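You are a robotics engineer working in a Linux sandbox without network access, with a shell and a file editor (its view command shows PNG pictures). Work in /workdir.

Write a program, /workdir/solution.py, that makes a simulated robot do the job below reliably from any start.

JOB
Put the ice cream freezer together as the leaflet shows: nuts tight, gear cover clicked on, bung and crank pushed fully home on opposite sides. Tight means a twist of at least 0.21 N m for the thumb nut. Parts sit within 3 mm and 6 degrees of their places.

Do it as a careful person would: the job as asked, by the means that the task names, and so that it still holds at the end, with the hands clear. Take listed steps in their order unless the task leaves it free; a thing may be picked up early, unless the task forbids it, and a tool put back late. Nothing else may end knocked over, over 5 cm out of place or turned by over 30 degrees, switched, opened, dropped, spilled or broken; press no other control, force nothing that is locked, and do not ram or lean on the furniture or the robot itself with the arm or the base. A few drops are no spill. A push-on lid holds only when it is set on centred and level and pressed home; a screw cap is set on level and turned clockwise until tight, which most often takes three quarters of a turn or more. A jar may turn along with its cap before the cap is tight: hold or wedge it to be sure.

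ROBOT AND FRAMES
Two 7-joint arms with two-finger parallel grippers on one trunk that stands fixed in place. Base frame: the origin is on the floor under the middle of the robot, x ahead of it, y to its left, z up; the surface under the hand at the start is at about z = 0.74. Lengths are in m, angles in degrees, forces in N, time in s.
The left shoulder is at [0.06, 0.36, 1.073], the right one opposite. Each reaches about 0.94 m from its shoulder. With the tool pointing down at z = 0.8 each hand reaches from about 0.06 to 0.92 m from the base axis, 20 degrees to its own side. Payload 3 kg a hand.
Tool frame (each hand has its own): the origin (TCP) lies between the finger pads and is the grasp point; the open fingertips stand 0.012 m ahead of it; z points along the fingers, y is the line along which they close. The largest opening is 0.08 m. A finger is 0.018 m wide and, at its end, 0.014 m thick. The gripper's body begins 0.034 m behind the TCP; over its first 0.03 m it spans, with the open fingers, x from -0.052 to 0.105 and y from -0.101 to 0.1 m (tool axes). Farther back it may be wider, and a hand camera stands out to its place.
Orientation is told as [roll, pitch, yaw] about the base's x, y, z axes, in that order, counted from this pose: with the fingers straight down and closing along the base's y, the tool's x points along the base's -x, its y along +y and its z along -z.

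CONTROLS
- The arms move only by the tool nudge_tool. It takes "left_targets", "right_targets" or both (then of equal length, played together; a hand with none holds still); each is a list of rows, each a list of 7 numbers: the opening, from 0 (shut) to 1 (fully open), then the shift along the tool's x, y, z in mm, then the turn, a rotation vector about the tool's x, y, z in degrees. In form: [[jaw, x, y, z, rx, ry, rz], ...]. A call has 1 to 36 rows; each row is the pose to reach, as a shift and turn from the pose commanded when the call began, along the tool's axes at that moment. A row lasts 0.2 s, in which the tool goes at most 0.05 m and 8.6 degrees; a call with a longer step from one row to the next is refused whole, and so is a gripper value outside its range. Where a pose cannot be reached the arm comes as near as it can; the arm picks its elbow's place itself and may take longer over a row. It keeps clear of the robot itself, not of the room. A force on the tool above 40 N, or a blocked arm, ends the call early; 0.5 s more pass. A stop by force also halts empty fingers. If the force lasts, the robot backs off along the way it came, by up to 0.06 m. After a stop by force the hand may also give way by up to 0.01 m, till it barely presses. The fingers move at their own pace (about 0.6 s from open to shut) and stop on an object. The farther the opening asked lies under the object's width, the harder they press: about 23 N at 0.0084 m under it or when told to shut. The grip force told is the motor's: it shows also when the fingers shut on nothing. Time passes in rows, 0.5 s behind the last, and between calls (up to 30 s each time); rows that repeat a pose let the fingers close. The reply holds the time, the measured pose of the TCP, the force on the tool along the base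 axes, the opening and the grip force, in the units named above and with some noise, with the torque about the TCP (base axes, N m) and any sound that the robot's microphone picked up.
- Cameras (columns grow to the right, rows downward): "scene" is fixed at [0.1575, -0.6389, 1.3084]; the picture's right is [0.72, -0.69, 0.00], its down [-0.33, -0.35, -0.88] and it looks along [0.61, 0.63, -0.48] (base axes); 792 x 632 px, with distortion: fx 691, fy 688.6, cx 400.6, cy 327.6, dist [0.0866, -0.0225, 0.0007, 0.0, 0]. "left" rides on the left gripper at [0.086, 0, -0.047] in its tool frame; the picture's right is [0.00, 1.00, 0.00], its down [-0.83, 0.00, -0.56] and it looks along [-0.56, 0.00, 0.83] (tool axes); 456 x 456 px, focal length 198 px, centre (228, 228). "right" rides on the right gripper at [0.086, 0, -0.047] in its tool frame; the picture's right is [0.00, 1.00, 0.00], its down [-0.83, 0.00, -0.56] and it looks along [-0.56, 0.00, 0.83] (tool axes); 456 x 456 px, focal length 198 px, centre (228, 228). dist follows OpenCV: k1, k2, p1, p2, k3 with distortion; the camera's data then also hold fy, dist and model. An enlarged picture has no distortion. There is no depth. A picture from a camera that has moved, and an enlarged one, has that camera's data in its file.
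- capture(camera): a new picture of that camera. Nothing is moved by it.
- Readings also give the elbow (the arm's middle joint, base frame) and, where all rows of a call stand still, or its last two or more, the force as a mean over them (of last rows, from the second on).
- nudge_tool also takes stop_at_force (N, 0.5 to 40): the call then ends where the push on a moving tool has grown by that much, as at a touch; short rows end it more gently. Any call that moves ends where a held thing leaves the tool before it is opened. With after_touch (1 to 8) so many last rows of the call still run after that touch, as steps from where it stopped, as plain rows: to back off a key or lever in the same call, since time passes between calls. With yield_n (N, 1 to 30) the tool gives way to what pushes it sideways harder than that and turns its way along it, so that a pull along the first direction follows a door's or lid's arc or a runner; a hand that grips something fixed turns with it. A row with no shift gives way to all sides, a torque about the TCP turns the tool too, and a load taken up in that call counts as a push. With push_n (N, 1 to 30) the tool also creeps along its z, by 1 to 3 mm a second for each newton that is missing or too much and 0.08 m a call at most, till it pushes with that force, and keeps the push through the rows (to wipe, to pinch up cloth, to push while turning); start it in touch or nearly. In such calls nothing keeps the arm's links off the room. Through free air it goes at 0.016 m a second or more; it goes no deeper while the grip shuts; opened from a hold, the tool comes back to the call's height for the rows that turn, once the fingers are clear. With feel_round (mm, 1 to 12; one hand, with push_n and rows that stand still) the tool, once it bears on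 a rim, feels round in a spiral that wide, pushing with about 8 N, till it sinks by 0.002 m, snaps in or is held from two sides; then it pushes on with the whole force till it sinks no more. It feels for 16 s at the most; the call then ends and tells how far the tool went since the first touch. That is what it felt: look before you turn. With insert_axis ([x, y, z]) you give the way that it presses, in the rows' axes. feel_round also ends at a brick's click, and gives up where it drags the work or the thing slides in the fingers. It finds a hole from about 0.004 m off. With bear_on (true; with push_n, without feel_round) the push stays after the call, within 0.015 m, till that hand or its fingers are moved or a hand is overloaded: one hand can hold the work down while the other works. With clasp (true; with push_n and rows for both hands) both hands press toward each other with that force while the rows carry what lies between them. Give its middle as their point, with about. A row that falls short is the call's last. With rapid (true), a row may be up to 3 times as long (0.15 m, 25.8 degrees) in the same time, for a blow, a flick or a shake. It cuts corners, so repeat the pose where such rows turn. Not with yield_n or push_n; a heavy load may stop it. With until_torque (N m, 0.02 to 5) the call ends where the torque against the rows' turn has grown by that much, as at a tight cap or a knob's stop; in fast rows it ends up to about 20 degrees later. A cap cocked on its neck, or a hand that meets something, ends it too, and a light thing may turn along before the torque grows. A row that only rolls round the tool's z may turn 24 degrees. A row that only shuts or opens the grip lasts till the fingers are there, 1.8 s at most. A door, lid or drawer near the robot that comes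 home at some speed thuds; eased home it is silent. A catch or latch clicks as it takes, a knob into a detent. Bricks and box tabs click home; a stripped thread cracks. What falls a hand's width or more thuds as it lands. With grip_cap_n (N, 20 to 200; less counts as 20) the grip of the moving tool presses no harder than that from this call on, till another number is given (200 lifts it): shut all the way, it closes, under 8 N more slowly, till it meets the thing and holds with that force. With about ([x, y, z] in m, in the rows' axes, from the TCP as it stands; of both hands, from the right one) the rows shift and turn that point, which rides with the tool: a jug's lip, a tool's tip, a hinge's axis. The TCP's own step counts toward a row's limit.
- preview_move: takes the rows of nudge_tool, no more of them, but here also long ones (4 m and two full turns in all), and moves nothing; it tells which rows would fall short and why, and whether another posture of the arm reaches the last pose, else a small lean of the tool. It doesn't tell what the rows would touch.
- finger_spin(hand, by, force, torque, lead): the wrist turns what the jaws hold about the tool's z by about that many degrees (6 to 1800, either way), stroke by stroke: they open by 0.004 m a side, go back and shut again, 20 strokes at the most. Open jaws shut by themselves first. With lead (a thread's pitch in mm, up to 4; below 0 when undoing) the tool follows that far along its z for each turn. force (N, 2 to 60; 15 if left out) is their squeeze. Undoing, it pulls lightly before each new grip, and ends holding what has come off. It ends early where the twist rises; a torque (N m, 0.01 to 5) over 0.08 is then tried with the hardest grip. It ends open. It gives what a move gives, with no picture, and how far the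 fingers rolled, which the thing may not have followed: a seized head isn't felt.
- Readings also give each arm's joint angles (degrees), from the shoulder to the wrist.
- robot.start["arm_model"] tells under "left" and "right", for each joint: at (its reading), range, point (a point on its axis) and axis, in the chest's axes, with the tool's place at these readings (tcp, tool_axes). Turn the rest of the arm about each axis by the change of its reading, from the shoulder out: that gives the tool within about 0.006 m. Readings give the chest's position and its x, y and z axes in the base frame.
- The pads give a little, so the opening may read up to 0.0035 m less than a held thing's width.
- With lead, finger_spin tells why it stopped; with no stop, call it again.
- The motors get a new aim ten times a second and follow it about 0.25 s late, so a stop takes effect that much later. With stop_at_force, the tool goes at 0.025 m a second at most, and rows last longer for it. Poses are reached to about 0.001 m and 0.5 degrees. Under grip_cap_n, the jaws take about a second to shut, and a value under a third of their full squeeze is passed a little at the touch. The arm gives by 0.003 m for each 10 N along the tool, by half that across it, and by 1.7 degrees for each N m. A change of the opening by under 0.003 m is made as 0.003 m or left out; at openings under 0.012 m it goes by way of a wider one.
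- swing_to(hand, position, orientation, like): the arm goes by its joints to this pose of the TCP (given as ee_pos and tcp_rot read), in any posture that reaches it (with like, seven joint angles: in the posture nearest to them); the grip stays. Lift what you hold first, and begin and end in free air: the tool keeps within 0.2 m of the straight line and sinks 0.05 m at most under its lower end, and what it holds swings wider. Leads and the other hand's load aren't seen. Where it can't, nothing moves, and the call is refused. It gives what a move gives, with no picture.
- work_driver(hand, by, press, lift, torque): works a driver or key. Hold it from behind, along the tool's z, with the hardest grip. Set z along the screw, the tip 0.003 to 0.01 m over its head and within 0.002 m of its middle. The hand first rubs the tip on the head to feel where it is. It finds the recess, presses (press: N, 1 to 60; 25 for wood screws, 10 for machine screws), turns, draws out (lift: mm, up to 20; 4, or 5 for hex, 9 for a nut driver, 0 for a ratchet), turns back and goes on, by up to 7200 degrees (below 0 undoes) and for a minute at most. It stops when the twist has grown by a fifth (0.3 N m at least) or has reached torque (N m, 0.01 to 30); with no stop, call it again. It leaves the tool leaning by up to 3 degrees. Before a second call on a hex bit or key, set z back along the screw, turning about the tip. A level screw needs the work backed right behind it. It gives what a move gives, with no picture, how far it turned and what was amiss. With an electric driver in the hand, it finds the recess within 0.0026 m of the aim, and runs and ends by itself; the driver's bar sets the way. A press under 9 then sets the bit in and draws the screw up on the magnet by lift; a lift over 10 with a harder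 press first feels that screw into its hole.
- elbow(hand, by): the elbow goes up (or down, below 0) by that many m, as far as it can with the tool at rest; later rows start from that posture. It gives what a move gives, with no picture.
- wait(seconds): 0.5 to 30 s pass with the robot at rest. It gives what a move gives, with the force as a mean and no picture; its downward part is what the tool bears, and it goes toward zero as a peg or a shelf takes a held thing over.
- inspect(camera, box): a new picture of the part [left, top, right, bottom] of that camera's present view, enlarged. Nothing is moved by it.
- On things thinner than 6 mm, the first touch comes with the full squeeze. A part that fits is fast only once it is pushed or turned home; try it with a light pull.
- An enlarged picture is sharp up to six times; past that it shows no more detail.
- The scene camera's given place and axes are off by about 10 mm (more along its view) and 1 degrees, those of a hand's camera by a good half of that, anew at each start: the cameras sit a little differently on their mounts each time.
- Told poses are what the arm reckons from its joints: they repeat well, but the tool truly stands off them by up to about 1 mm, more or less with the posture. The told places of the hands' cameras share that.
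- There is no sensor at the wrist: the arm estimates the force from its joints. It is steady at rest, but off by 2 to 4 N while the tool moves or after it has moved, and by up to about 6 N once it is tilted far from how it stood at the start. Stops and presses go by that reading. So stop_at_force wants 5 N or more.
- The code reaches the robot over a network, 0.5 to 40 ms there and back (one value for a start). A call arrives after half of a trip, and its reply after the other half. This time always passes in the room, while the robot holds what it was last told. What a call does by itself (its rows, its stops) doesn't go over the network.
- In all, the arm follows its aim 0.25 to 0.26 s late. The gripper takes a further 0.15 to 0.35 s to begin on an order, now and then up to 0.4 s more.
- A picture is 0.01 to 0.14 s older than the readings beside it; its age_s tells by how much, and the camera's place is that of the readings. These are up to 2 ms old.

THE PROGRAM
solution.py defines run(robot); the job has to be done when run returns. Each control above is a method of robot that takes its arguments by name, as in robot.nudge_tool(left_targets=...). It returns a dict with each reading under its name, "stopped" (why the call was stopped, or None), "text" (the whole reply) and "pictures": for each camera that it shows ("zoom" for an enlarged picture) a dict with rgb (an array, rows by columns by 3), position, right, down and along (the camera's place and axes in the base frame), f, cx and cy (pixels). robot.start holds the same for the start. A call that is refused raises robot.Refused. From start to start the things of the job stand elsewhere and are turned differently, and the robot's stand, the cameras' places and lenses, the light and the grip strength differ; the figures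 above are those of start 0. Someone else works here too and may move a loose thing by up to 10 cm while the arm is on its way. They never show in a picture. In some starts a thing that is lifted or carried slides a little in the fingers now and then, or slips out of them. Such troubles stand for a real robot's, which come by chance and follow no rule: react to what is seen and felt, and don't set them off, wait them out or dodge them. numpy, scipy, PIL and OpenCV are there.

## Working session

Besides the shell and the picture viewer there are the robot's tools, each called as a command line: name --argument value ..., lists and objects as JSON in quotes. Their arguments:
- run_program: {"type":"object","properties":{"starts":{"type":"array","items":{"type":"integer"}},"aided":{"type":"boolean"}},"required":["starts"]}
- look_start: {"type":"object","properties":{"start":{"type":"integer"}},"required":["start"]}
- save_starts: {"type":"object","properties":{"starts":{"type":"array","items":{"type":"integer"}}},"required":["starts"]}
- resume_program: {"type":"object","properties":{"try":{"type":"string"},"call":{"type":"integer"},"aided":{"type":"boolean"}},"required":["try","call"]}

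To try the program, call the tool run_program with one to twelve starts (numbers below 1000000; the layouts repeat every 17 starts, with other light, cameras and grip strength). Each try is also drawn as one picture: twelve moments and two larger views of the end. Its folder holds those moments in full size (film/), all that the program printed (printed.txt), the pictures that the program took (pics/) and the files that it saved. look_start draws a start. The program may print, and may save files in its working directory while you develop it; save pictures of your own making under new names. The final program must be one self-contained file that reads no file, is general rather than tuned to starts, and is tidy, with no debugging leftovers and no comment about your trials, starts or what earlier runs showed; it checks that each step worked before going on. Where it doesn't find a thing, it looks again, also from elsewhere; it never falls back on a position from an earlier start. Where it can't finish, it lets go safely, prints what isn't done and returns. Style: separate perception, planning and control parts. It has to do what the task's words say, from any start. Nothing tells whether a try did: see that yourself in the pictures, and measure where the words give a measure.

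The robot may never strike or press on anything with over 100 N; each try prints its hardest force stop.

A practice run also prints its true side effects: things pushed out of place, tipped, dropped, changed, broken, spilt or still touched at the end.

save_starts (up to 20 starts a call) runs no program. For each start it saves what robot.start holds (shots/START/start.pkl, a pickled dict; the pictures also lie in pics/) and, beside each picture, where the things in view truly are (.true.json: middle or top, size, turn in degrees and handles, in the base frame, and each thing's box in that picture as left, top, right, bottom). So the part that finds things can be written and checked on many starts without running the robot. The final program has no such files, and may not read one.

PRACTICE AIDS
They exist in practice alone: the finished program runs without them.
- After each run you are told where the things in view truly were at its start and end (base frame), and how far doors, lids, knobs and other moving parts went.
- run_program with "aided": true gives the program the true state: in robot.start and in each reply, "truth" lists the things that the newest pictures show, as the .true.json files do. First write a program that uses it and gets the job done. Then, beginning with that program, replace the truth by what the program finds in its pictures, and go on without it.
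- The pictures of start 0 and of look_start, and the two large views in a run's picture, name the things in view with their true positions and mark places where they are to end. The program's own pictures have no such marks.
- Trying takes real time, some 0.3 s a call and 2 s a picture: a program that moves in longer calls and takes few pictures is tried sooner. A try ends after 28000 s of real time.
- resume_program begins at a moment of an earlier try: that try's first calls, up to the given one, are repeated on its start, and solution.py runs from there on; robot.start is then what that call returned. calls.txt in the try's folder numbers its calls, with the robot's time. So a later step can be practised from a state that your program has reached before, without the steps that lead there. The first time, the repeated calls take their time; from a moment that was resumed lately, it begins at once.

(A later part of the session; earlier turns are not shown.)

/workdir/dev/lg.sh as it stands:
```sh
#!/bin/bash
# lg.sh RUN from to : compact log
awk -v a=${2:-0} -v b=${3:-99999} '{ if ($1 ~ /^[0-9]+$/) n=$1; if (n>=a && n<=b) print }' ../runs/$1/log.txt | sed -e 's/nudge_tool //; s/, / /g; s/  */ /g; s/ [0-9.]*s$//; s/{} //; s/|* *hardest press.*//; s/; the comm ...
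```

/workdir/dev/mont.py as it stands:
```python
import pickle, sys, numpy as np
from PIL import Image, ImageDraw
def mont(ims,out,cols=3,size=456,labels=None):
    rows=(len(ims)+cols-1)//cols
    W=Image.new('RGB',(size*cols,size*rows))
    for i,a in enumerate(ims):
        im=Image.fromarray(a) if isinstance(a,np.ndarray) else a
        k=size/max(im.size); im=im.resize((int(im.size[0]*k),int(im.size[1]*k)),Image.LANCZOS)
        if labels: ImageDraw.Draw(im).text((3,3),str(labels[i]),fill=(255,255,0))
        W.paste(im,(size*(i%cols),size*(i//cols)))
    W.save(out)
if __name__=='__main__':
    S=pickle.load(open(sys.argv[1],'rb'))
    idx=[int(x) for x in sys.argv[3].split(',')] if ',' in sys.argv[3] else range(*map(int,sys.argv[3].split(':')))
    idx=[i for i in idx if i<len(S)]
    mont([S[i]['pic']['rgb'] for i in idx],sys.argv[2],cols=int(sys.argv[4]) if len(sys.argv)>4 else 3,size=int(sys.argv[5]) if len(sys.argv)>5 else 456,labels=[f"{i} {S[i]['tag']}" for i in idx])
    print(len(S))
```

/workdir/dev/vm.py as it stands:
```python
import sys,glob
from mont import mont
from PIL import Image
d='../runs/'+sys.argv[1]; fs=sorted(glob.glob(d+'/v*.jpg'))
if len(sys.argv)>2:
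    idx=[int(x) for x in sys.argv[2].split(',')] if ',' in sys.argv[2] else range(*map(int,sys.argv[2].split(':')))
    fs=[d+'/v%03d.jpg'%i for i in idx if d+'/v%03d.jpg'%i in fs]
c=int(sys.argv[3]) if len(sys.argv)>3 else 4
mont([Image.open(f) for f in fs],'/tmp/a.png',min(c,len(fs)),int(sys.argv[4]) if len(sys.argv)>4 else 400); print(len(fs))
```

run_program --starts '[44,50,51,52,53,54,55,56]'

```text
start 44: the program ran to its end; ended at 1173 s after 635 calls; force stops 0; side effects: ic crank on the floor; picture: runs/033_start44/film.png
truly, at the start (base frame, m): wooden freezer tub middle [0.794, 0.096, 0.839], turned -75.0 degrees; cream can middle [0.801, 0.306, 0.81], turned -92.0 degrees; dasher middle [0.784, 0.479, 0.841], turned -116.0 degrees; can lid middle [0.678, 0.329, 0.754], turned -98.0 degrees; gear frame middle [0.749, -0.135, 0.755], turned -89.0 degrees; drive gear middle [0.567, 0.42, 0.751], turned -93.0 degrees; freezer crank middle [0.713, -0.326, 0.752], turned -122.0 degrees; wooden bung middle [0.614, 0.133, 0.75], turned -72.0 degrees; gear cover middle [0.882, -0.268, 0.761], turned -8.0 degrees; thumb nut middle [0.579, 0.184, 0.747], turned -2.0 degrees; thumb nut middle [0.575, 0.062, 0.747], turned -24.0 degrees
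truly, at the end (base frame, m): wooden freezer tub middle [0.677, 0.063, 0.839], turned -131.0 degrees; cream can middle [0.679, 0.066, 0.824], turned -89.0 degrees; can lid middle [0.679, 0.065, 0.9], turned -94.0 degrees; gear frame middle [0.657, 0.039, 0.933], turned -131.0 degrees; freezer crank middle [0.141, -0.409, 0.012], turned 84.0 degrees; wooden bung middle [0.751, 0.148, 0.845], turned -131.0 degrees; gear cover middle [0.68, 0.065, 0.956], turned -4.0 degrees; thumb nut middle [0.601, 0.133, 0.935], turned 5.0 degrees; thumb nut middle [0.758, -0.003, 0.935], turned -5.0 degrees
503 ['crank'] the crank could not be pressed home
514 ['crank'] the bracing hand met something
535 ['crank'] the crank is not where it should be
554 ['crank'] the crank was not found
574 ['crank'] the crank was not found
594 ['crank'] the crank was not found
613 ['crank'] the crank was not found
632 ['crank'] the crank was not found
STOP 632 Trouble('the crank was not found') ['build:1922', 'persist:1805', 'g:2324', 'fit:1927', 'find_lost:1970', 'search:1695']

start 50: the program ran to its end; ended at 990 s after 531 calls; force stops 0; side effects: none; picture: runs/033_start50/film.png
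truly, at the start (base frame, m): wooden freezer tub middle [0.801, 0.073, 0.839], turned -95.0 degrees; cream can middle [0.818, 0.307, 0.81], turned -102.0 degrees; dasher middle [0.776, 0.457, 0.841], turned -74.0 degrees; can lid middle [0.682, 0.309, 0.754], turned -87.0 degrees; gear frame middle [0.735, -0.138, 0.755], turned -91.0 degrees; drive gear middle [0.626, 0.473, 0.751], turned -64.0 degrees; freezer crank middle [0.66, -0.313, 0.752], turned -80.0 degrees; wooden bung middle [0.564, 0.263, 0.75], turned -68.0 degrees; gear cover middle [0.898, -0.302, 0.761], turned -4.0 degrees; thumb nut middle [0.606, 0.141, 0.747], turned 19.0 degrees; thumb nut middle [0.605, 0.084, 0.747], turned -35.0 degrees
truly, at the end (base frame, m): wooden freezer tub middle [0.676, 0.061, 0.839], turned -137.0 degrees; cream can middle [0.678, 0.064, 0.824], turned -104.0 degrees; dasher middle [0.678, 0.063, 0.855], turned -137.0 degrees; can lid middle [0.678, 0.064, 0.9], turned -101.0 degrees; gear frame middle [0.654, 0.04, 0.933], turned -137.0 degrees; drive gear middle [0.677, 0.062, 0.939], turned -47.0 degrees; freezer crank middle [0.582, -0.027, 0.903], turned -137.0 degrees; wooden bung middle [0.758, 0.138, 0.845], turned -137.0 degrees; gear cover middle [0.679, 0.064, 0.956], turned -8.0 degrees; thumb nut middle [0.607, 0.139, 0.935], turned 8.0 degrees; thumb nut middle [0.749, -0.012, 0.935], turned -43.0 degrees
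178 ['lid'] the load slipped out of the left hand
179 ['lid'] the lid is not where it should be
ALL DONE

start 51: the program ran to its end; ended at 883 s after 470 calls; force stops 0; side effects: none; picture: runs/033_start51/film.png
truly, at the start (base frame, m): wooden freezer tub middle [0.77, 0.102, 0.839], turned -94.0 degrees; cream can middle [0.816, 0.296, 0.81], turned -102.0 degrees; dasher middle [0.861, 0.423, 0.841], turned -85.0 degrees; can lid middle [0.674, 0.299, 0.754], turned -87.0 degrees; gear frame middle [0.75, -0.122, 0.755], turned -95.0 degrees; drive gear middle [0.661, 0.439, 0.751], turned -73.0 degrees; freezer crank middle [0.599, -0.276, 0.752], turned -83.0 degrees; wooden bung middle [0.583, 0.291, 0.75], turned -81.0 degrees; gear cover middle [0.788, -0.272, 0.761], turned 33.0 degrees; thumb nut middle [0.577, 0.187, 0.747], turned 31.0 degrees; thumb nut middle [0.595, 0.122, 0.747], turned -29.0 degrees
truly, at the end (base frame, m): wooden freezer tub middle [0.675, 0.059, 0.839], turned -134.0 degrees; cream can middle [0.678, 0.061, 0.824], turned -101.0 degrees; dasher middle [0.677, 0.06, 0.855], turned -134.0 degrees; can lid middle [0.677, 0.06, 0.9], turned -86.0 degrees; gear frame middle [0.653, 0.037, 0.933], turned -133.0 degrees; drive gear middle [0.677, 0.061, 0.939], turned -43.0 degrees; freezer crank middle [0.586, -0.034, 0.903], turned -134.0 degrees; wooden bung middle [0.753, 0.14, 0.845], turned -134.0 degrees; gear cover middle [0.677, 0.062, 0.956], turned 34.0 degrees; thumb nut middle [0.602, 0.133, 0.935], turned 2.0 degrees; thumb nut middle [0.753, -0.011, 0.935], turned -43.0 degrees
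ALL DONE

start 52: the program ran to its end; ended at 658 s after 354 calls; force stops 0; side effects: none; picture: runs/033_start52/film.png
truly, at the start (base frame, m): wooden freezer tub middle [0.806, 0.104, 0.839], turned -84.0 degrees; cream can middle [0.8, 0.302, 0.81], turned -78.0 degrees; dasher middle [0.79, 0.429, 0.841], turned -96.0 degrees; can lid middle [0.666, 0.331, 0.754], turned -91.0 degrees; gear frame middle [0.747, -0.123, 0.755], turned -82.0 degrees; drive gear middle [0.587, 0.436, 0.751], turned -82.0 degrees; freezer crank middle [0.684, -0.297, 0.752], turned -68.0 degrees; wooden bung middle [0.592, 0.221, 0.75], turned -92.0 degrees; gear cover middle [0.838, -0.323, 0.761], turned -13.0 degrees; thumb nut middle [0.595, 0.16, 0.747], turned -4.0 degrees; thumb nut middle [0.584, 0.031, 0.747], turned -2.0 degrees
truly, at the end (base frame, m): wooden freezer tub middle [0.668, 0.051, 0.839], turned -134.0 degrees; dasher middle [0.67, 0.053, 0.855], turned -134.0 degrees; can lid middle [0.669, 0.053, 0.9], turned -97.0 degrees; gear frame middle [0.646, 0.029, 0.933], turned -134.0 degrees; drive gear middle [0.587, 0.436, 0.751], turned -82.0 degrees; freezer crank middle [0.684, -0.297, 0.752], turned -68.0 degrees; wooden bung middle [0.746, 0.132, 0.845], turned -134.0 degrees; gear cover middle [0.838, -0.323, 0.761], turned -13.0 degrees; thumb nut middle [0.63, 0.26, 0.747], turned -35.0 degrees; thumb nut middle [0.745, -0.019, 0.935], turned -112.0 degrees
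252 ['first nut'] the load slipped out of the right hand
254 ['first nut'] the first nut is not where it should be
263 ['first nut'] the first nut is not where it should be
304 ['first nut'] the hand met the first nut
313 ['first nut'] the hand met the first nut
322 ['first nut'] the hand met the first nut
331 ['first nut'] the hand met the first nut
340 ['first nut'] the hand met the first nut
349 ['first nut'] the hand met the first nut
STOP 349 Trouble('the hand met the first nut') ['build:1922', 'persist:1805', 'g:2324', 'fit:1933', 'secure:2175', 'tighten:2213']

start 53: the program ran to its end; ended at 831 s after 365 calls; force stops 0; side effects: none; picture: runs/033_start53/film.png
truly, at the start (base frame, m): wooden freezer tub middle [0.811, 0.087, 0.839], turned -97.0 degrees; cream can middle [0.772, 0.303, 0.81], turned -100.0 degrees; dasher middle [0.796, 0.458, 0.841], turned -129.0 degrees; can lid middle [0.61, 0.335, 0.754], turned -72.0 degrees; gear frame middle [0.759, -0.146, 0.755], turned -91.0 degrees; drive gear middle [0.659, 0.486, 0.751], turned -108.0 degrees; freezer crank middle [0.722, -0.274, 0.752], turned -95.0 degrees; wooden bung middle [0.637, 0.233, 0.75], turned -115.0 degrees; gear cover middle [0.852, -0.31, 0.761], turned -12.0 degrees; thumb nut middle [0.563, 0.184, 0.747], turned -26.0 degrees; thumb nut middle [0.643, 0.032, 0.747], turned 0.0 degrees
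truly, at the end (base frame, m): wooden freezer tub middle [0.672, 0.048, 0.839], turned -135.0 degrees; cream can middle [0.674, 0.05, 0.824], turned -100.0 degrees; dasher middle [0.674, 0.05, 0.855], turned -136.0 degrees; can lid middle [0.675, 0.05, 0.9], turned -68.0 degrees; gear frame middle [0.65, 0.026, 0.933], turned -135.0 degrees; drive gear middle [0.659, 0.486, 0.751], turned -108.0 degrees; freezer crank middle [0.722, -0.274, 0.752], turned -95.0 degrees; wooden bung middle [0.752, 0.128, 0.845], turned -135.0 degrees; gear cover middle [0.852, -0.31, 0.761], turned -12.0 degrees; thumb nut middle [0.563, 0.184, 0.747], turned -26.0 degrees; thumb nut middle [0.747, -0.023, 0.935], turned -4.0 degrees
328 ['first nut'] the first nut is not where it should be
353 ['first nut'] no grasp serves for the first nut
356 ['first nut'] no grasp serves for the first nut
358 ['first nut'] no grasp serves for the first nut
360 ['first nut'] no grasp serves for the first nut
361 ['first nut'] no grasp serves for the first nut
362 ['first nut'] no grasp serves for the first nut
363 ['first nut'] no grasp serves for the first nut
STOP 363 Trouble('no grasp serves for the first nut') ['build:1922', 'persist:1805', 'g:2324', 'fit:1928', 'plan:2087']

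start 54: the program ran to its end; ended at 297 s after 99 calls; force stops 0; side effects: none; picture: runs/033_start54/film.png
truly, at the start (base frame, m): wooden freezer tub middle [0.774, 0.088, 0.839], turned -111.0 degrees; cream can middle [0.799, 0.3, 0.81], turned -89.0 degrees; dasher middle [0.789, 0.439, 0.841], turned -63.0 degrees; can lid middle [0.629, 0.34, 0.754], turned -104.0 degrees; gear frame middle [0.775, -0.149, 0.755], turned -90.0 degrees; drive gear middle [0.621, 0.471, 0.751], turned -99.0 degrees; freezer crank middle [0.654, -0.267, 0.752], turned -114.0 degrees; wooden bung middle [0.596, 0.151, 0.75], turned -85.0 degrees; gear cover middle [0.867, -0.292, 0.761], turned -9.0 degrees; thumb nut middle [0.554, 0.076, 0.747], turned 2.0 degrees; thumb nut middle [0.56, -0.007, 0.747], turned -6.0 degrees; dasher block middle [0.789, 0.439, 0.751], turned -63.0 degrees
truly, at the end (base frame, m): wooden freezer tub middle [0.698, 0.074, 0.84], turned -61.0 degrees; cream can middle [0.799, 0.3, 0.81], turned -89.0 degrees; dasher middle [0.789, 0.439, 0.841], turned -63.0 degrees; can lid middle [0.629, 0.34, 0.754], turned -104.0 degrees; gear frame middle [0.775, -0.149, 0.755], turned -90.0 degrees; drive gear middle [0.621, 0.471, 0.751], turned -99.0 degrees; freezer crank middle [0.654, -0.267, 0.752], turned -114.0 degrees; wooden bung middle [0.57, 0.215, 0.75], turned -85.0 degrees; gear cover middle [0.867, -0.292, 0.761], turned -9.0 degrees; thumb nut middle [0.611, 0.219, 0.747], turned 2.0 degrees; thumb nut middle [0.63, -0.14, 0.747], turned -6.0 degrees
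81 ['bung'] no clear way for the left hand
84 ['bung'] no clear way for the left hand
86 ['bung'] no clear way for the left hand
88 ['bung'] no clear way for the left hand
90 ['bung'] no clear way for the left hand
92 ['bung'] no clear way for the left hand
94 ['bung'] no clear way for the left hand
96 ['bung'] no clear way for the left hand
STOP 96 Trouble('no clear way for the left hand') ['build:1922', 'persist:1805', 'g:2324', 'fit:1928', 'plan:2082', 'make_room:2037', '<genexpr>:2037', 'set_aside:2029', 'pick_up:1731', 'g:2324', 'grip:1702', 'travel:1616']

start 55: the program ran to its end; ended at 938 s after 499 calls; force stops 0; side effects: none; picture: runs/033_start55/film.png
truly, at the start (base frame, m): wooden freezer tub middle [0.771, 0.109, 0.839], turned -82.0 degrees; cream can middle [0.822, 0.306, 0.81], turned -95.0 degrees; dasher middle [0.837, 0.444, 0.841], turned -95.0 degrees; can lid middle [0.671, 0.331, 0.754], turned -94.0 degrees; gear frame middle [0.807, -0.126, 0.755], turned -92.0 degrees; drive gear middle [0.701, 0.479, 0.751], turned -73.0 degrees; freezer crank middle [0.719, -0.28, 0.752], turned -100.0 degrees; wooden bung middle [0.598, 0.237, 0.75], turned -123.0 degrees; gear cover middle [0.921, -0.296, 0.761], turned -22.0 degrees; thumb nut middle [0.579, 0.151, 0.747], turned 18.0 degrees; thumb nut middle [0.567, 0.065, 0.747], turned 16.0 degrees
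truly, at the end (base frame, m): wooden freezer tub middle [0.674, 0.055, 0.839], turned -141.0 degrees; cream can middle [0.677, 0.057, 0.824], turned -115.0 degrees; dasher middle [0.677, 0.057, 0.855], turned -135.0 degrees; can lid middle [0.677, 0.057, 0.9], turned -89.0 degrees; gear frame middle [0.649, 0.035, 0.933], turned -141.0 degrees; drive gear middle [0.677, 0.057, 0.939], turned -135.0 degrees; freezer crank middle [0.573, -0.027, 0.903], turned -141.0 degrees; wooden bung middle [0.761, 0.126, 0.845], turned -141.0 degrees; gear cover middle [0.676, 0.056, 0.956], turned -28.0 degrees; thumb nut middle [0.61, 0.137, 0.935], turned -12.0 degrees; thumb nut middle [0.742, -0.024, 0.935], turned -9.0 degrees
233 ['first nut'] the first nut is not where it should be
379 ['second nut'] the second nut is not home
ALL DONE

start 56: the program ran to its end; ended at 603 s after 307 calls; force stops 0; side effects: none; picture: runs/033_start56/film.png
truly, at the start (base frame, m): wooden freezer tub middle [0.802, 0.079, 0.839], turned -81.0 degrees; cream can middle [0.832, 0.298, 0.81], turned -65.0 degrees; dasher middle [0.884, 0.461, 0.841], turned -87.0 degrees; can lid middle [0.668, 0.359, 0.754], turned -102.0 degrees; gear frame middle [0.775, -0.149, 0.755], turned -90.0 degrees; drive gear middle [0.7, 0.482, 0.751], turned -89.0 degrees; freezer crank middle [0.663, -0.269, 0.752], turned -65.0 degrees; wooden bung middle [0.689, 0.26, 0.75], turned -119.0 degrees; gear cover middle [0.843, -0.307, 0.761], turned 7.0 degrees; thumb nut middle [0.568, 0.171, 0.747], turned -16.0 degrees; thumb nut middle [0.589, -0.025, 0.747], turned -21.0 degrees
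truly, at the end (base frame, m): wooden freezer tub middle [0.668, 0.052, 0.84], turned -134.0 degrees; cream can middle [0.669, 0.054, 0.824], turned -83.0 degrees; dasher middle [0.726, 0.45, 0.78], turned -86.0 degrees; can lid middle [0.668, 0.359, 0.754], turned -102.0 degrees; gear frame middle [0.775, -0.149, 0.755], turned -90.0 degrees; drive gear middle [0.7, 0.482, 0.751], turned -89.0 degrees; freezer crank middle [0.663, -0.269, 0.752], turned -65.0 degrees; wooden bung middle [0.747, 0.132, 0.845], turned -134.0 degrees; gear cover middle [0.843, -0.307, 0.761], turned 7.0 degrees; thumb nut middle [0.594, 0.201, 0.747], turned -12.0 degrees; thumb nut middle [0.609, -0.119, 0.747], turned -22.0 degrees
65 ['bung'] the load slipped out of the left hand
66 ['bung'] the second nut is not where it should be
150 ['can'] the load slipped out of the left hand
151 ['can'] the can is not where it should be
192 ['dasher'] the load slipped out of the left hand
193 ['dasher'] the dasher is not where it should be
208 ['dasher'] the dasher was not found
225 ['dasher'] the dasher was not found
241 ['dasher'] the dasher was not found
257 ['dasher'] the dasher was not found
273 ['dasher'] the dasher was not found
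289 ['dasher'] the dasher was not found
305 ['dasher'] the dasher was not found
STOP 305 Trouble('the dasher was not found') ['build:1922', 'persist:1805', 'g:2324', 'fit:1927', 'find_lost:1970', 'search:1695']
```

```bash
cd /workdir/dev; grep -E "agree frame" ../runs/033_start44/log.txt | cut -c1-110 | head -5; ./lg.sh 033_start44 478 536 215 | grep -v checkpoint
```

```text
#  agree frame [0.84 0.93]   [ 747.7 -101.9  740. ] rot [ -0.   -0.  -88.7] v68
#  agree frame [0.87 0.93]  right [-46.6  -0.6  19.3] rot [-179.8    0.4    0. ] v69
#  agree frame [0.9  0.97]  right [-46.4  -0.9  19. ] rot [-179.8    0.5    0. ] v70
#  agree frame [0.92 0.96]  right [-46.2  -0.7  18.8] rot [-179.8    0.6   -0. ] v74
#  agree frame [0.79 0.77]  tub [  0.2   0.3 178.3] rot [ 0.3  0.1 -0.3] v80
478 right 1 [0.5 -0.7 -0.4 8.5 -0.1 -0.0 -0.0] {'stop_at_force': 10} -> [0.6941 -0.2908 0.7543] [0.4 0.0 57.8] F [0.4 1.5 0.8] gap 0.0419 0 t 891.2
479 right 2 [0.0 0.0 0.0 0.0 0.0 0.0 0.0] -> [0.6932 -0.2904 0.7543] [0.4 0.0 57.9] F [0.4 1.8 0.7] gap 0.0231 24 t 892.5
480 right 3 [0.0 0.0 0.1 -10.0 0.0 0.0 0.0] -> [0.6934 -0.2904 0.765] [0.5 -0.1 57.9] F [-0.3 1.0 -0.6] gap 0.0231 24 t 893.6
481 right 3 [0.0 -0.0 0.2 -20.0 0.0 0.0 0.0] -> [0.6937 -0.2911 0.7849] [0.5 -0.1 57.9] F [-1.0 0.9 -0.3] gap 0.0231 24 t 894.7
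# agree crank [0.93 0.91] right [-7. -0.6 1.6] rot [-89.5 0.4 0.4] v148
483 right 12 [0.0 -115.6 234.1 -152.8 -90.0 -9.4 8.8] -> [0.5563 -0.0694 0.9396] [90.4 -0.3 46.5] F [-2.5 1.8 -1.1] gap 0.0231 25 t 897.8
484 right 1 [0.0 -0.8 0.4 -1.3 -0.5 -0.2 -0.1] {'stop_at_force': 10} -> [0.5582 -0.0696 0.9397] [91.0 -0.5 46.5] F [-1.8 2.1 -2.3] gap 0.0231 23 t 898.5
# agree crank [0.8 0.86] right [-6.7 -1.2 0.4] rot [-89.6 0.3 0.4] v149
# agree tub [0.68 0.85] [665.7 33.2 739.8] rot [ 0. -0.5 -134.7] v151
# agree frame [0.64 0.78] tub [ -0.5 0.4 178.3] rot [ 0.3 0.1 -0.5] v153
487 right 4 [0.0 17.9 1.8 -3.2 0.4 -2.4 0.7] {'stop_at_force': 10} -> [0.5477 -0.0846 0.9406] [90.5 0.3 44.3] F [-1.8 1.9 -1.7] gap 0.0231 24 t 901.2
488 right 3 [0.0 -12.2 0.7 -0.3 -0.1 -0.2 -0.1] {'stop_at_force': 10} -> [0.5571 -0.0767 0.9414] [91.0 0.3 43.8] F [-2.8 2.3 -1.3] gap 0.0231 24 t 902.3
# agree crank [0.83 0.85] right [-7. -1. 0.] rot [-89.6 0.1 0.4] v155
# agree tub [0.7 0.78] [666.2 36. 740.3] rot [ 0. -0.2 -134.3] v157
# agree frame [0.71 0.86] tub [ -0.5 0.4 178.2] rot [ 0.3 0.1 -0.5] v159
491 right 1 [0.0 -0.9 -0.6 1.0 0.4 0.9 -0.3] {'stop_at_force': 10} -> [0.5565 -0.0761 0.9414] [90.5 -0.3 44.8] F [-2.7 2.2 -0.9] gap 0.0231 24 t 904.4
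492 right 20 [0.0 -28.9 -0.8 0.6 -0.1 -0.1 0.3] {'stop_at_force': 15.0} -> [0.5725 -0.06 0.9397] [90.5 0.3 44.9] F [-1.7 2.0 -1.9] gap 0.0231 24 t 908.8 stopped in row 20 (right hand): FORCE
## [492] release crank [22.2 0.5 -1.1] rot [-0.1 -0.5 -0.3]
493 right 2 [0.5 0.0 0.0 0.0 0.0 0.0 0.0] -> [0.5718 -0.0595 0.9404] [90.4 0.3 44.9] F [-1.2 1.9 -0.2] gap 0.038 0 t 910.1
494 right 2 [0.5 0.0 -0.0 -15.0 0.0 0.0 0.0] -> [0.582 -0.0699 0.9407] [90.4 0.3 44.9] F [-1.6 2.2 0.1] gap 0.038 0 t 911.0 heard: thud thud thud
495 right 2 [0.5 0.0 -0.0 -25.0 0.0 0.0 0.0] -> [0.5994 -0.0885 0.9401] [90.4 0.3 44.9] F [-2.3 1.7 0.5] gap 0.038 0 t 912.0
496 right 14 [0.2 42.1 38.4 39.1 90.2 -5.8 -7.2] -> [0.5433 -0.0898 0.9793] [-0.2 -8.5 45.4] F [-0.7 1.3 -0.8] gap 0.0139 0 t 915.4
497 right 2 [0.2 7.2 0.3 39.7 -0.2 0.5 -0.3] {'stop_at_force': 15} -> [0.5418 -0.0909 0.939] [0.3 -7.9 45.8] F [-1.8 2.2 0.3] gap 0.0139 0 t 917.6
498 right 2 [0.0 0.0 0.0 0.0 0.0 0.0 0.0] -> [0.5419 -0.0908 0.9391] [0.3 -7.9 45.8] F [-1.8 2.2 0.2] gap 0.0 18 t 918.7
499 right 2 [0.0 -9.3 -0.2 -9.3 0.0 0.0 0.0] -> [0.5467 -0.085 0.9491] [0.3 -7.9 45.9] F [-0.9 3.0 -0.2] gap 0.0 19 t 919.6
500 right 36 [0.0 -52.6 -0.9 7.1 0.0 -0.0 0.1] {'stop_at_force': 32.0} -> [0.5846 -0.0478 0.9489] [0.3 -7.9 45.8] F [0.6 1.4 -0.8] gap 0.0 18 t 927.3
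501 right 9 [0.0 -13.2 0.3 1.4 0.0 0.0 -0.0] {'stop_at_force': 32.0} -> [0.5938 -0.0382 0.9489] [0.3 -7.9 45.8] F [-1.0 1.2 -0.3] gap 0.0 19 t 929.6
502 right 3 [0.0 19.8 0.0 -2.8 0.0 0.0 0.0] -> [0.5799 -0.0529 0.95] [0.3 -8.0 45.8] F [0.2 1.7 -0.8] gap 0.0 19 t 930.8
503 right 2 [0.5 0.0 0.0 0.0 0.0 0.0 0.0] -> [0.58 -0.0526 0.9491] [0.2 -7.5 45.8] F [0.1 1.4 -0.3] gap 0.0399 0 t 932.1
## [503] TROUBLE the crank could not be pressed home ['_run_module_as_main' '_run_code' 'fit' 'secure' 'press_home']
504 wait right 0 {'seconds': 1} -> [0.58 -0.0526 0.9491] [0.2 -7.5 45.8] F [0.0 1.4 -0.3] gap 0.0399 0 t 933.6
505 left 2 [0.5 0.0 0.0 0.0 0.0 0.0 0.0] -> [0.7021 0.0891 0.9359] [-0.1 -11.5 -132.1] F [0.7 0.6 3.7] gap 0.0419 0 t 934.7
506 left 3 [0.5 -12.8 -0.1 -62.8 0.0 0.0 0.0] -> [0.7017 0.089 0.9992] [-0.1 -11.5 -132.1] F [-0.8 1.1 0.9] gap 0.0419 0 t 935.9
507 right 2 [0.6 0.0 0.0 0.0 0.0 0.0 0.0] -> [0.5799 -0.0525 0.9494] [0.2 -7.5 45.8] F [0.0 1.1 -0.3] gap 0.0521 0 t 937.0
508 right 3 [0.6 -6.6 0.2 -50.2 0.0 0.0 0.0] -> [0.5801 -0.0528 1.0] [0.2 -7.5 45.8] F [0.2 1.0 -0.9] gap 0.0521 0 t 938.2
509 right 17 [0.6 412.9 -196.4 -176.1 0.7 12.3 20.9] -> [0.4193 -0.5006 1.1188] [0.4 4.6 24.9] F [-1.4 1.6 0.9] gap 0.0521 0 t 942.2
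510 left 23 [0.4 -14.4 10.1 -22.5 -2.0 4.6 -162.3] -> [0.7031 0.0748 1.0246] [0.0 10.4 30.0] F [-1.6 1.0 1.2] gap 0.03 0 t 947.5
511 left 3 [0.4 -1.6 -0.9 12.8 3.1 1.8 -15.4] -> [0.7029 0.0737 1.0123] [0.2 11.8 45.6] F [-0.5 0.9 1.9] gap 0.03 0 t 948.6
512 left 1 [0.4 -5.6 -0.1 26.6 0.2 0.4 -0.1] {'stop_at_force': 15} -> [0.703 0.0736 0.9849] [-0.3 12.3 45.9] F [-1.2 0.5 2.7] gap 0.03 0 t 950.2
# agree tub [0.87 0.79] [672.3 56.5 740.3] rot [ -0.1 0.3 -132.2] v161
514 left 3 [0.4 -27.5 11.7 44.5 -0.0 -0.6 -1.9] {'stop_at_force': 10} -> [0.7056 0.0845 0.9616] [-0.2 12.3 46.7] F [-0.7 1.8 2.8] gap 0.03 0 t 952.7 stopped in row 2 (left hand): FORCE
## [514] TROUBLE the bracing hand met something ['_run_module_as_main' '_run_code' 'fit' 'brace']
515 wait right 0 {'seconds': 1} -> [0.4194 -0.5004 1.1187] [0.3 4.7 24.9] F [-1.4 2.4 1.1] gap 0.0521 0 t 954.2
516 left 2 [0.5 0.0 0.0 0.0 0.0 0.0 0.0] -> [0.7051 0.0836 0.9608] [-0.2 12.2 46.7] F [-0.9 1.7 3.1] gap 0.0419 0 t 955.3
517 left 2 [0.5 8.3 -0.1 -38.3 0.0 0.0 0.0] -> [0.7048 0.0835 0.9996] [-0.1 12.2 46.7] F [0.0 -0.1 0.5] gap 0.0419 0 t 956.3
518 right 2 [0.8 0.0 0.0 0.0 0.0 0.0 0.0] -> [0.4193 -0.5005 1.1187] [0.3 4.7 24.9] F [-1.3 2.4 0.6] gap 0.064 0 t 957.6
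519 left 2 [0.4 -12.1 5.9 11.8 -0.1 -0.5 -1.1] {'stop_at_force': 15} -> [0.7071 0.095 0.986] [0.4 11.7 47.8] F [0.2 -0.4 3.8] gap 0.03 0 t 958.9
# agree tub [0.87 0.82] [672.3 56.6 740.6] rot [ -0.1 0.4 -132.2] v162
521 left 3 [0.4 -9.1 -0.6 49.2 0.3 -0.1 -0.0] {'stop_at_force': 10} -> [0.7062 0.094 0.9352] [-0.1 11.7 47.7] F [-1.0 -0.7 3.6] gap 0.03 0 t 961.5
522 left 5 [0.4 8.7 -0.3 1.1 -0.2 -0.1 -0.1] {'stop_at_force': 6} -> [0.702 0.0889 0.9363] [0.2 11.6 48.1] F [-0.2 1.8 3.3] gap 0.03 0 t 963.4 stopped in row 5 (left hand): FORCE
523 right 11 [0.2 -205.9 208.1 96.3 0.4 -7.8 -14.2] -> [0.5099 -0.2271 1.0069] [-0.1 -3.2 39.0] F [-0.4 1.9 0.0] gap 0.0142 0 t 966.2
524 right 7 [0.2 -145.7 94.4 77.2 -1.0 -4.8 -8.8] {'stop_at_force': 15} -> [0.5667 -0.0605 0.938] [0.4 -7.9 47.8] F [-0.1 1.1 0.6] gap 0.0142 0 t 974.3
525 right 2 [0.0 0.0 0.0 0.0 0.0 0.0 0.0] -> [0.5667 -0.0602 0.938] [0.4 -7.9 47.9] F [-0.5 1.4 0.6] gap 0.0 17 t 975.6
526 right 2 [0.0 -9.5 0.2 -9.3 0.0 0.0 0.0] -> [0.572 -0.054 0.9476] [0.4 -7.9 47.9] F [-1.1 1.1 1.1] gap 0.0 17 t 976.5
527 right 36 [0.0 -53.6 -0.2 6.3 0.0 0.0 0.0] {'stop_at_force': 32.0} -> [0.6024 -0.0226 0.9491] [0.7 -7.4 47.8] F [-1.9 1.0 1.6] gap 0.0 18 t 984.4 stopped in row 36 (right hand): FORCE
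528 right 3 [0.0 19.8 0.0 -2.4 0.0 0.0 0.0] -> [0.5886 -0.0363 0.9493] [0.2 -8.0 47.9] F [0.7 1.5 -0.2] gap 0.0 18 t 985.6
529 right 2 [0.5 0.0 0.0 0.0 0.0 0.0 0.0] -> [0.5888 -0.0363 0.9493] [0.2 -8.0 47.9] F [0.6 1.5 -0.3] gap 0.0399 0 t 986.9
530 left 1 [0.4 -7.8 -0.1 -1.5 0.0 0.0 0.0] -> [0.7135 0.103 0.938] [0.1 10.9 48.8] F [-0.1 -0.6 2.2] gap 0.03 0 t 987.6
531 left 4 [0.4 13.2 0.1 -68.7 0.0 0.0 0.0] -> [0.7133 0.1033 1.0073] [0.1 10.8 48.9] F [-0.4 0.8 0.2] gap 0.03 0 t 988.9
532 left 18 [0.4 -83.1 482.0 -129.7 -10.1 -5.0 73.2] -> [0.4212 0.5005 1.1198] [0.0 4.8 -25.0] F [0.4 1.4 3.2] gap 0.03 0 t 993.3
533 right 4 [0.8 -21.6 0.8 -92.2 0.4 8.0 2.9] -> [0.594 -0.0303 1.0434] [0.0 -0.2 44.9] F [-0.7 1.7 -0.8] gap 0.0601 0 t 994.7
# agree tub [0.8 0.79] [678.1 63.2 740.5] rot [ -0.1 -0.3 -130.5] v163
# agree crank [0.33 0.36] NO tub [106.1 -0.2 197.9] rot [-0.1 -0.5 -0.8] v165
## [535] TROUBLE the crank is not where it should be ['_run_module_as_main' '_run_code' 'fit' 'verify' 'lose']
536 wait right 0 {'seconds': 1} -> [0.5939 -0.0303 1.0429] [0.0 -0.2 45.0] F [-0.7 1.6 -0.5] gap 0.0601 0 t 997.0
```

```bash
cd /workdir/dev; ./lg.sh 033_start44 460 477 215 | grep -v checkpoint; python3 vm.py 033_start44 143,145,149,150,151,152,155,156,157,158,161,163 4 330; grep -h "grip frame" ../runs/033*/log.txt;  grep -h "release crank" ../runs/03*/log.txt
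```

```text
460 right 2 [0.0 -9.4 -0.5 6.0 0.0 0.0 0.0] -> [0.6786 0.0515 0.9972] [0.0 -0.1 -14.8] F [-1.3 2.0 -0.5] gap 0.0 17 t 847.2
461 right 36 [0.0 0.5 0.6 53.0 0.0 0.0 0.1] {'stop_at_force': 32.0} -> [0.6793 0.0518 0.9881] [0.0 0.0 -14.8] F [-0.5 0.1 3.5] gap 0.0 17 t 851.8 stopped in row 20 (right hand): FORCE heard: snap
462 right 3 [0.0 -0.1 -0.0 -20.0 0.0 0.0 0.0] -> [0.6781 0.0518 1.0074] [0.0 -0.1 -14.9] F [-0.9 0.7 0.8] gap 0.0 16 t 853.0
463 right 2 [0.5 0.0 0.0 0.0 0.0 0.0 0.0] -> [0.6781 0.0519 1.0074] [0.0 -0.1 -14.9] F [-0.9 0.7 0.7] gap 0.0399 0 t 854.3
464 right 3 [0.8 18.1 0.3 -63.4 0.0 0.1 0.1] -> [0.6606 0.0573 1.0704] [0.0 -0.2 -14.9] F [-0.4 1.2 0.5] gap 0.0601 0 t 855.6
# agree tub [0.86 0.83] [668.8 55.2 741.4] rot [ -0.4 -0.1 -132.9] v142
# agree cover [0.84 0.95] tub [ -0.4 0.8 194.8] rot [ -0.3 -0.1 134.6] v144
## [466] DONE cover [ -0.4 0.8 194.8] rot [ -0.3 -0.1 134.6] short -0.2 clicks 1
467 right 21 [0.8 89.0 -600.4 -49.9 1.7 5.0 -39.9] -> [0.4191 -0.4995 1.1214] [0.3 5.2 24.9] F [0.0 1.2 -1.0] gap 0.0601 0 t 860.8
468 left 16 [0.4 -390.3 -221.4 83.9 4.5 -11.0 96.0] -> [0.6723 0.1401 1.0022] [-0.3 -9.9 -120.6] F [-0.4 0.0 1.1] gap 0.0297 0 t 865.3
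469 left 2 [0.4 -21.1 52.7 19.5 2.4 -2.1 12.1] {'stop_at_force': 15} -> [0.7056 0.0908 0.9858] [-0.6 -12.3 -132.7] F [1.4 0.9 1.7] gap 0.0297 0 t 869.0
# agree tub [0.76 0.83] [671.2 56.5 740.7] rot [ -0.1 0.1 -132.5] v146
471 left 3 [0.4 13.6 -1.2 48.2 -0.5 0.4 -0.2] {'stop_at_force': 10} -> [0.7066 0.0946 0.9357] [-0.2 -11.8 -132.8] F [0.1 0.1 3.2] gap 0.0297 0 t 872.0
472 left 5 [0.4 -9.2 0.2 1.8 -0.1 -0.1 -0.3] {'stop_at_force': 6} -> [0.7008 0.0883 0.9356] [-0.2 -11.7 -132.2] F [1.9 1.8 2.7] gap 0.0297 0 t 873.5
## [472] grip crank right [ 692.6 -290.7 755. ] rot [ 180. 0. -121.8]
473 right 6 [0.5 -128.3 26.2 93.7 1.0 -1.8 -11.8] -> [0.5169 -0.4261 1.0161] [0.0 3.5 36.9] F [-0.7 2.1 0.0] gap 0.0419 0 t 875.3
474 right 10 [0.5 -233.0 2.8 177.2 0.6 -3.5 -21.3] {'stop_at_force': 15} -> [0.6924 -0.2904 0.8253] [-0.1 0.0 57.9] F [-0.2 1.5 -0.7] gap 0.0419 0 t 887.6
# agree crank [0.86 0.91] [ 697.2 -284.2 752. ] rot [ 90. -0. -122.1] v147
476 right 2 [0.5 0.2 -0.7 35.3 -0.1 -0.0 -0.0] -> [0.6935 -0.2903 0.79] [-0.1 0.0 57.9] F [0.8 0.9 -0.7] gap 0.0419 0 t 888.7
477 right 2 [0.5 0.8 0.2 27.0 -0.1 -0.0 -0.0] {'stop_at_force': 10} -> [0.6923 -0.2913 0.7635] [-0.1 0.0 57.9] F [-0.8 1.7 1.2] gap 0.0419 0 t 890.3
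12
## [224] grip frame right [ 749.  -149.1  760. ] rot [180.   -0.  -88.6]
## [216] grip frame right [ 734.1 -151.   760. ] rot [180.    0.  -90.9]
## [197] grip frame right [ 749.3 -135.4  760. ] rot [180.   -0.  -94.6]
## [213] grip frame right [ 749.4 -134.8  760. ] rot [180.    0.  -82.2]
## [220] grip frame right [ 759.7 -159.5  760. ] rot [180.   -0.  -91.4]
## [195] grip frame right [ 807.6 -140.2  760. ] rot [180.   -0.  -91.6]
## [511] release crank [16.2 -0.3 -1. ] rot [-0.1 -0.2 -0.1]
## [441] release crank [15.4 -0.3  0.5] rot [ 0.2 -0.1 -0.1]
## [494] release crank [16.1  0.2  0.8] rot [-0.4 -0.4  0.1]
## [428] release crank [16.6 -0.1  0.8] rot [ 0.  -0.  -0.3]
## [440] release crank [16.3 -0.3  0.3] rot [ 0.6 -0.3  0.1]
## [492] release crank [22.2  0.5 -1.1] rot [-0.1 -0.5 -0.3]
## [511] release crank [15.3 -0.  -0.4] rot [-0.6  0.1  0.2]
## [450] release crank [16.  -1.   0.7] rot [ 0.2 -0.   0.1]
## [479] release crank [15.6  0.3  0.2] rot [-0.2  0.3 -0.1]
```

View /tmp/a.png

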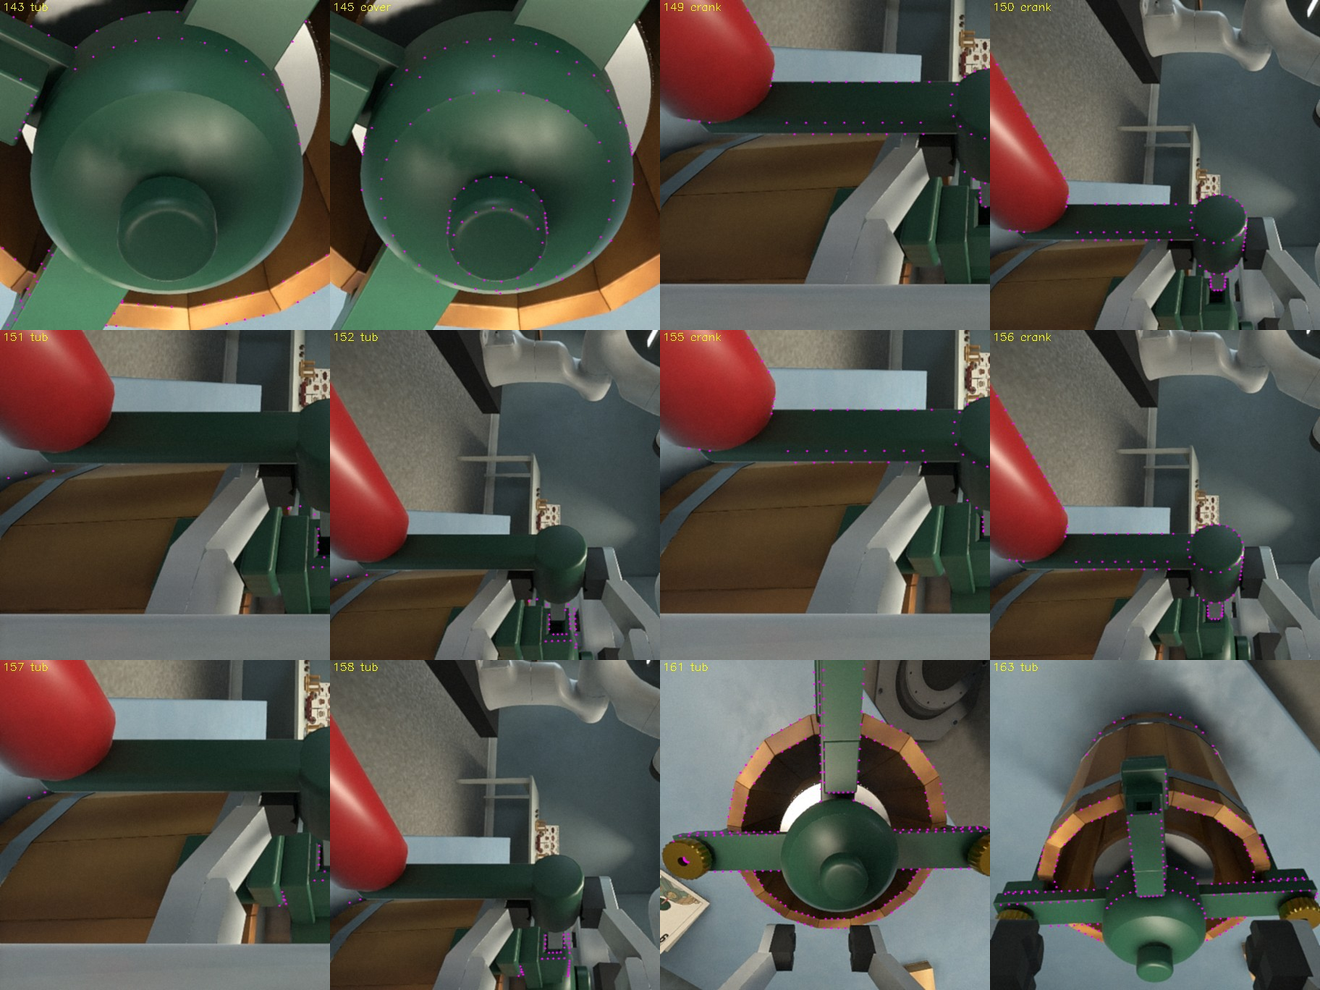

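```bash
cd /workdir/dev; ./lg.sh 033_start52 246 306 200 | grep -v checkpoint | awk '/^#/ || NR>62 || NR<12' 
```

```text
246 right 2 [0.6 0.1 0.1 26.1 0.0 0.0 0.1] {'stop_at_force': 10} -> [0.6104 -0.1386 0.7618] [0.1 0.0 119.6] F [1.8 1.8 1.5] gap 0.0477 0 t 481.2
247 right 1 [0.6 -0.1 0.2 8.3 0.1 0.0 -0.4] {'stop_at_force': 10} -> [0.6093 -0.1391 0.7537] [0.1 0.0 120.2] F [2.1 1.7 0.2] gap 0.0477 0 t 482.1
248 right 2 [0.0 0.0 0.0 0.0 0.0 0.0 0.0] -> [0.6092 -0.1392 0.7536] [0.1 0.0 120.2] F [2.1 2.0 0.1] gap 0.0273 27 t 483.4
249 right 3 [0.0 0.0 0.0 -10.0 0.0 0.0 0.0] -> [0.6099 -0.1392 0.764] [0.1 0.0 120.2] F [-0.5 0.1 -2.0] gap 0.0273 27 t 484.5
250 right 3 [0.0 0.0 0.0 -20.0 0.0 0.0 0.0] -> [0.61 -0.1389 0.784] [0.1 0.0 120.2] F [1.1 0.4 -1.4] gap 0.0273 27 t 485.7
# agree first nut [0.96 0.94] right [-0.2 -0.1 14.5] rot [180. 0.4 -59.8] v81
252 right 13 [0.0 -36.5 -176.8 -192.2 -0.0 -0.3 -15.8] -> [0.6159 -0.1346 0.9453] [0.0 -0.4 120.7] F [-0.3 1.3 -1.1] gap 0.0095 0 t 487.8 stopped in row 7 (right hand): the held thing left the tool he
## [252] TROUBLE the load slipped out of the right hand ['fit' 'insert' 'travel' 'follow' 'play']
253 wait right 0 {'seconds': 1} -> [0.616 -0.1344 0.9455] [0.0 -0.4 120.7] F [-0.4 0.8 -0.7] gap 0.0 20 t 489.4
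254 left 2 [0.9 0.0 0.0 0.0 0.0 0.0 0.0] -> [0.4207 0.4996 1.1215] [-0.1 5.3 -25.1] F [-0.3 -0.3 -0.1] gap 0.0715 0 t 490.5
## [254] TROUBLE the first nut is not where it should be ['_run_module_as_main' '_run_code' 'recover' 'lose']
## [260] find first nut 2 [ 588. -263. 740.] rot [-0. -0. 0.] [0.79 0.8 ]
## [260] grip first nut right [ 588. -263. 753.5] rot [-180. -0. -15.]
# agree first nut [0.44 0.93] NO [ 590. -265. 740.] rot [-0. -0. 0.] v84
## [263] TROUBLE the first nut is not where it should be ['fit' 'insert' 'pick_up' 'grip' 'lose']
## [271] find first nut 2 [ 588. -263.8 740. ] rot [-0. -0. 0.] [0.88 0.73]
## [271] grip first nut right [ 588. -263.8 753.5] rot [-180. 0. 165.]
# agree first nut [0.68 0.9 ] [ 586.5 -264. 740. ] rot [-0. -0. 0.] v87
# agree first nut [0.7 0.85] right [-0.8 0.3 14. ] rot [178.6 3.1 165. ] v88
# agree first nut [0.73 0.8 ] right [-2.1 0.2 14.5] rot [177.7 4.7 165.1] v89
# agree tub [0.92 0.68] [669.8 53.7 739.2] rot [ -0.2 0.1 -134.3] v91
# agree first stud [0.82 0. ] tub [ -0.1 104.5 0.1] rot [-0. -0. 0.] v93
# agree first nut [0.69 0.82] right [-2.8 0.5 14.3] rot [178. 6.1 164.7] v95
# agree tub [0.89 0.81] [669.9 54.1 739.4] rot [ -0.3 0.2 -134.3] v97
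# agree first stud [0.8 0. ] tub [ -0. 102.8 0. ] rot [ 0. -0. -0.] v99
## [291] FEEL first nut [-0.9 -0.3 9.6] rot [ 0.1 0.1 105.2]
## [293] FEEL first nut [-0.4 1. 9.6] rot [ 0.1 0.1 105.1]
## [295] release first nut [-0.2 2.7 1.2] rot [ 0.3 -0.1 104.7]
300 right 6 [0.4 0.0 0.0 -0.0 0.0 0.0 -81.5] -> [0.746 -0.0195 0.968] [0.2 0.3 37.0] F [1.4 0.6 0.2] gap 0.0365 0 t 575.4
# agree first nut [0.77 0.92] tub [ -0.6 103.1 184. ] rot [ 0.3 -0.1 104.7] v101
302 right 10 [0.4 0.0 0.0 -0.0 0.0 0.0 -180.0] -> [0.7457 -0.0192 0.9684] [-0.1 -0.4 -142.7] F [0.7 1.2 -1.6] gap 0.0365 0 t 578.1
# agree first nut [0.7 0.92] tub [ 0.2 103.5 183.4] rot [ 0.3 -0.1 104.7] v102
304 right 9 [0.4 -0.9 -1.0 33.3 -0.1 0.4 0.0] {'stop_at_force': 10} -> [0.7444 -0.019 0.941] [-0.1 0.0 -143.2] F [1.0 1.1 1.2] gap 0.0363 0 t 580.8 stopped in row 9 (right hand): FORCE
## [304] TROUBLE the hand met the first nut ['_run_module_as_main' '_run_code' 'fit' 'secure' 'tighten']
305 wait right 0 {'seconds': 1} -> [0.7444 -0.0189 0.941] [-0.1 0.1 -143.2] F [0.8 1.1 1.0] gap 0.0365 0 t 582.3
306 right 2 [0.6 0.0 0.0 0.0 0.0 0.0 0.0] -> [0.7443 -0.0189 0.941] [-0.1 0.1 -143.2] F [0.9 1.2 0.4] gap 0.0484 0 t 583.6
```

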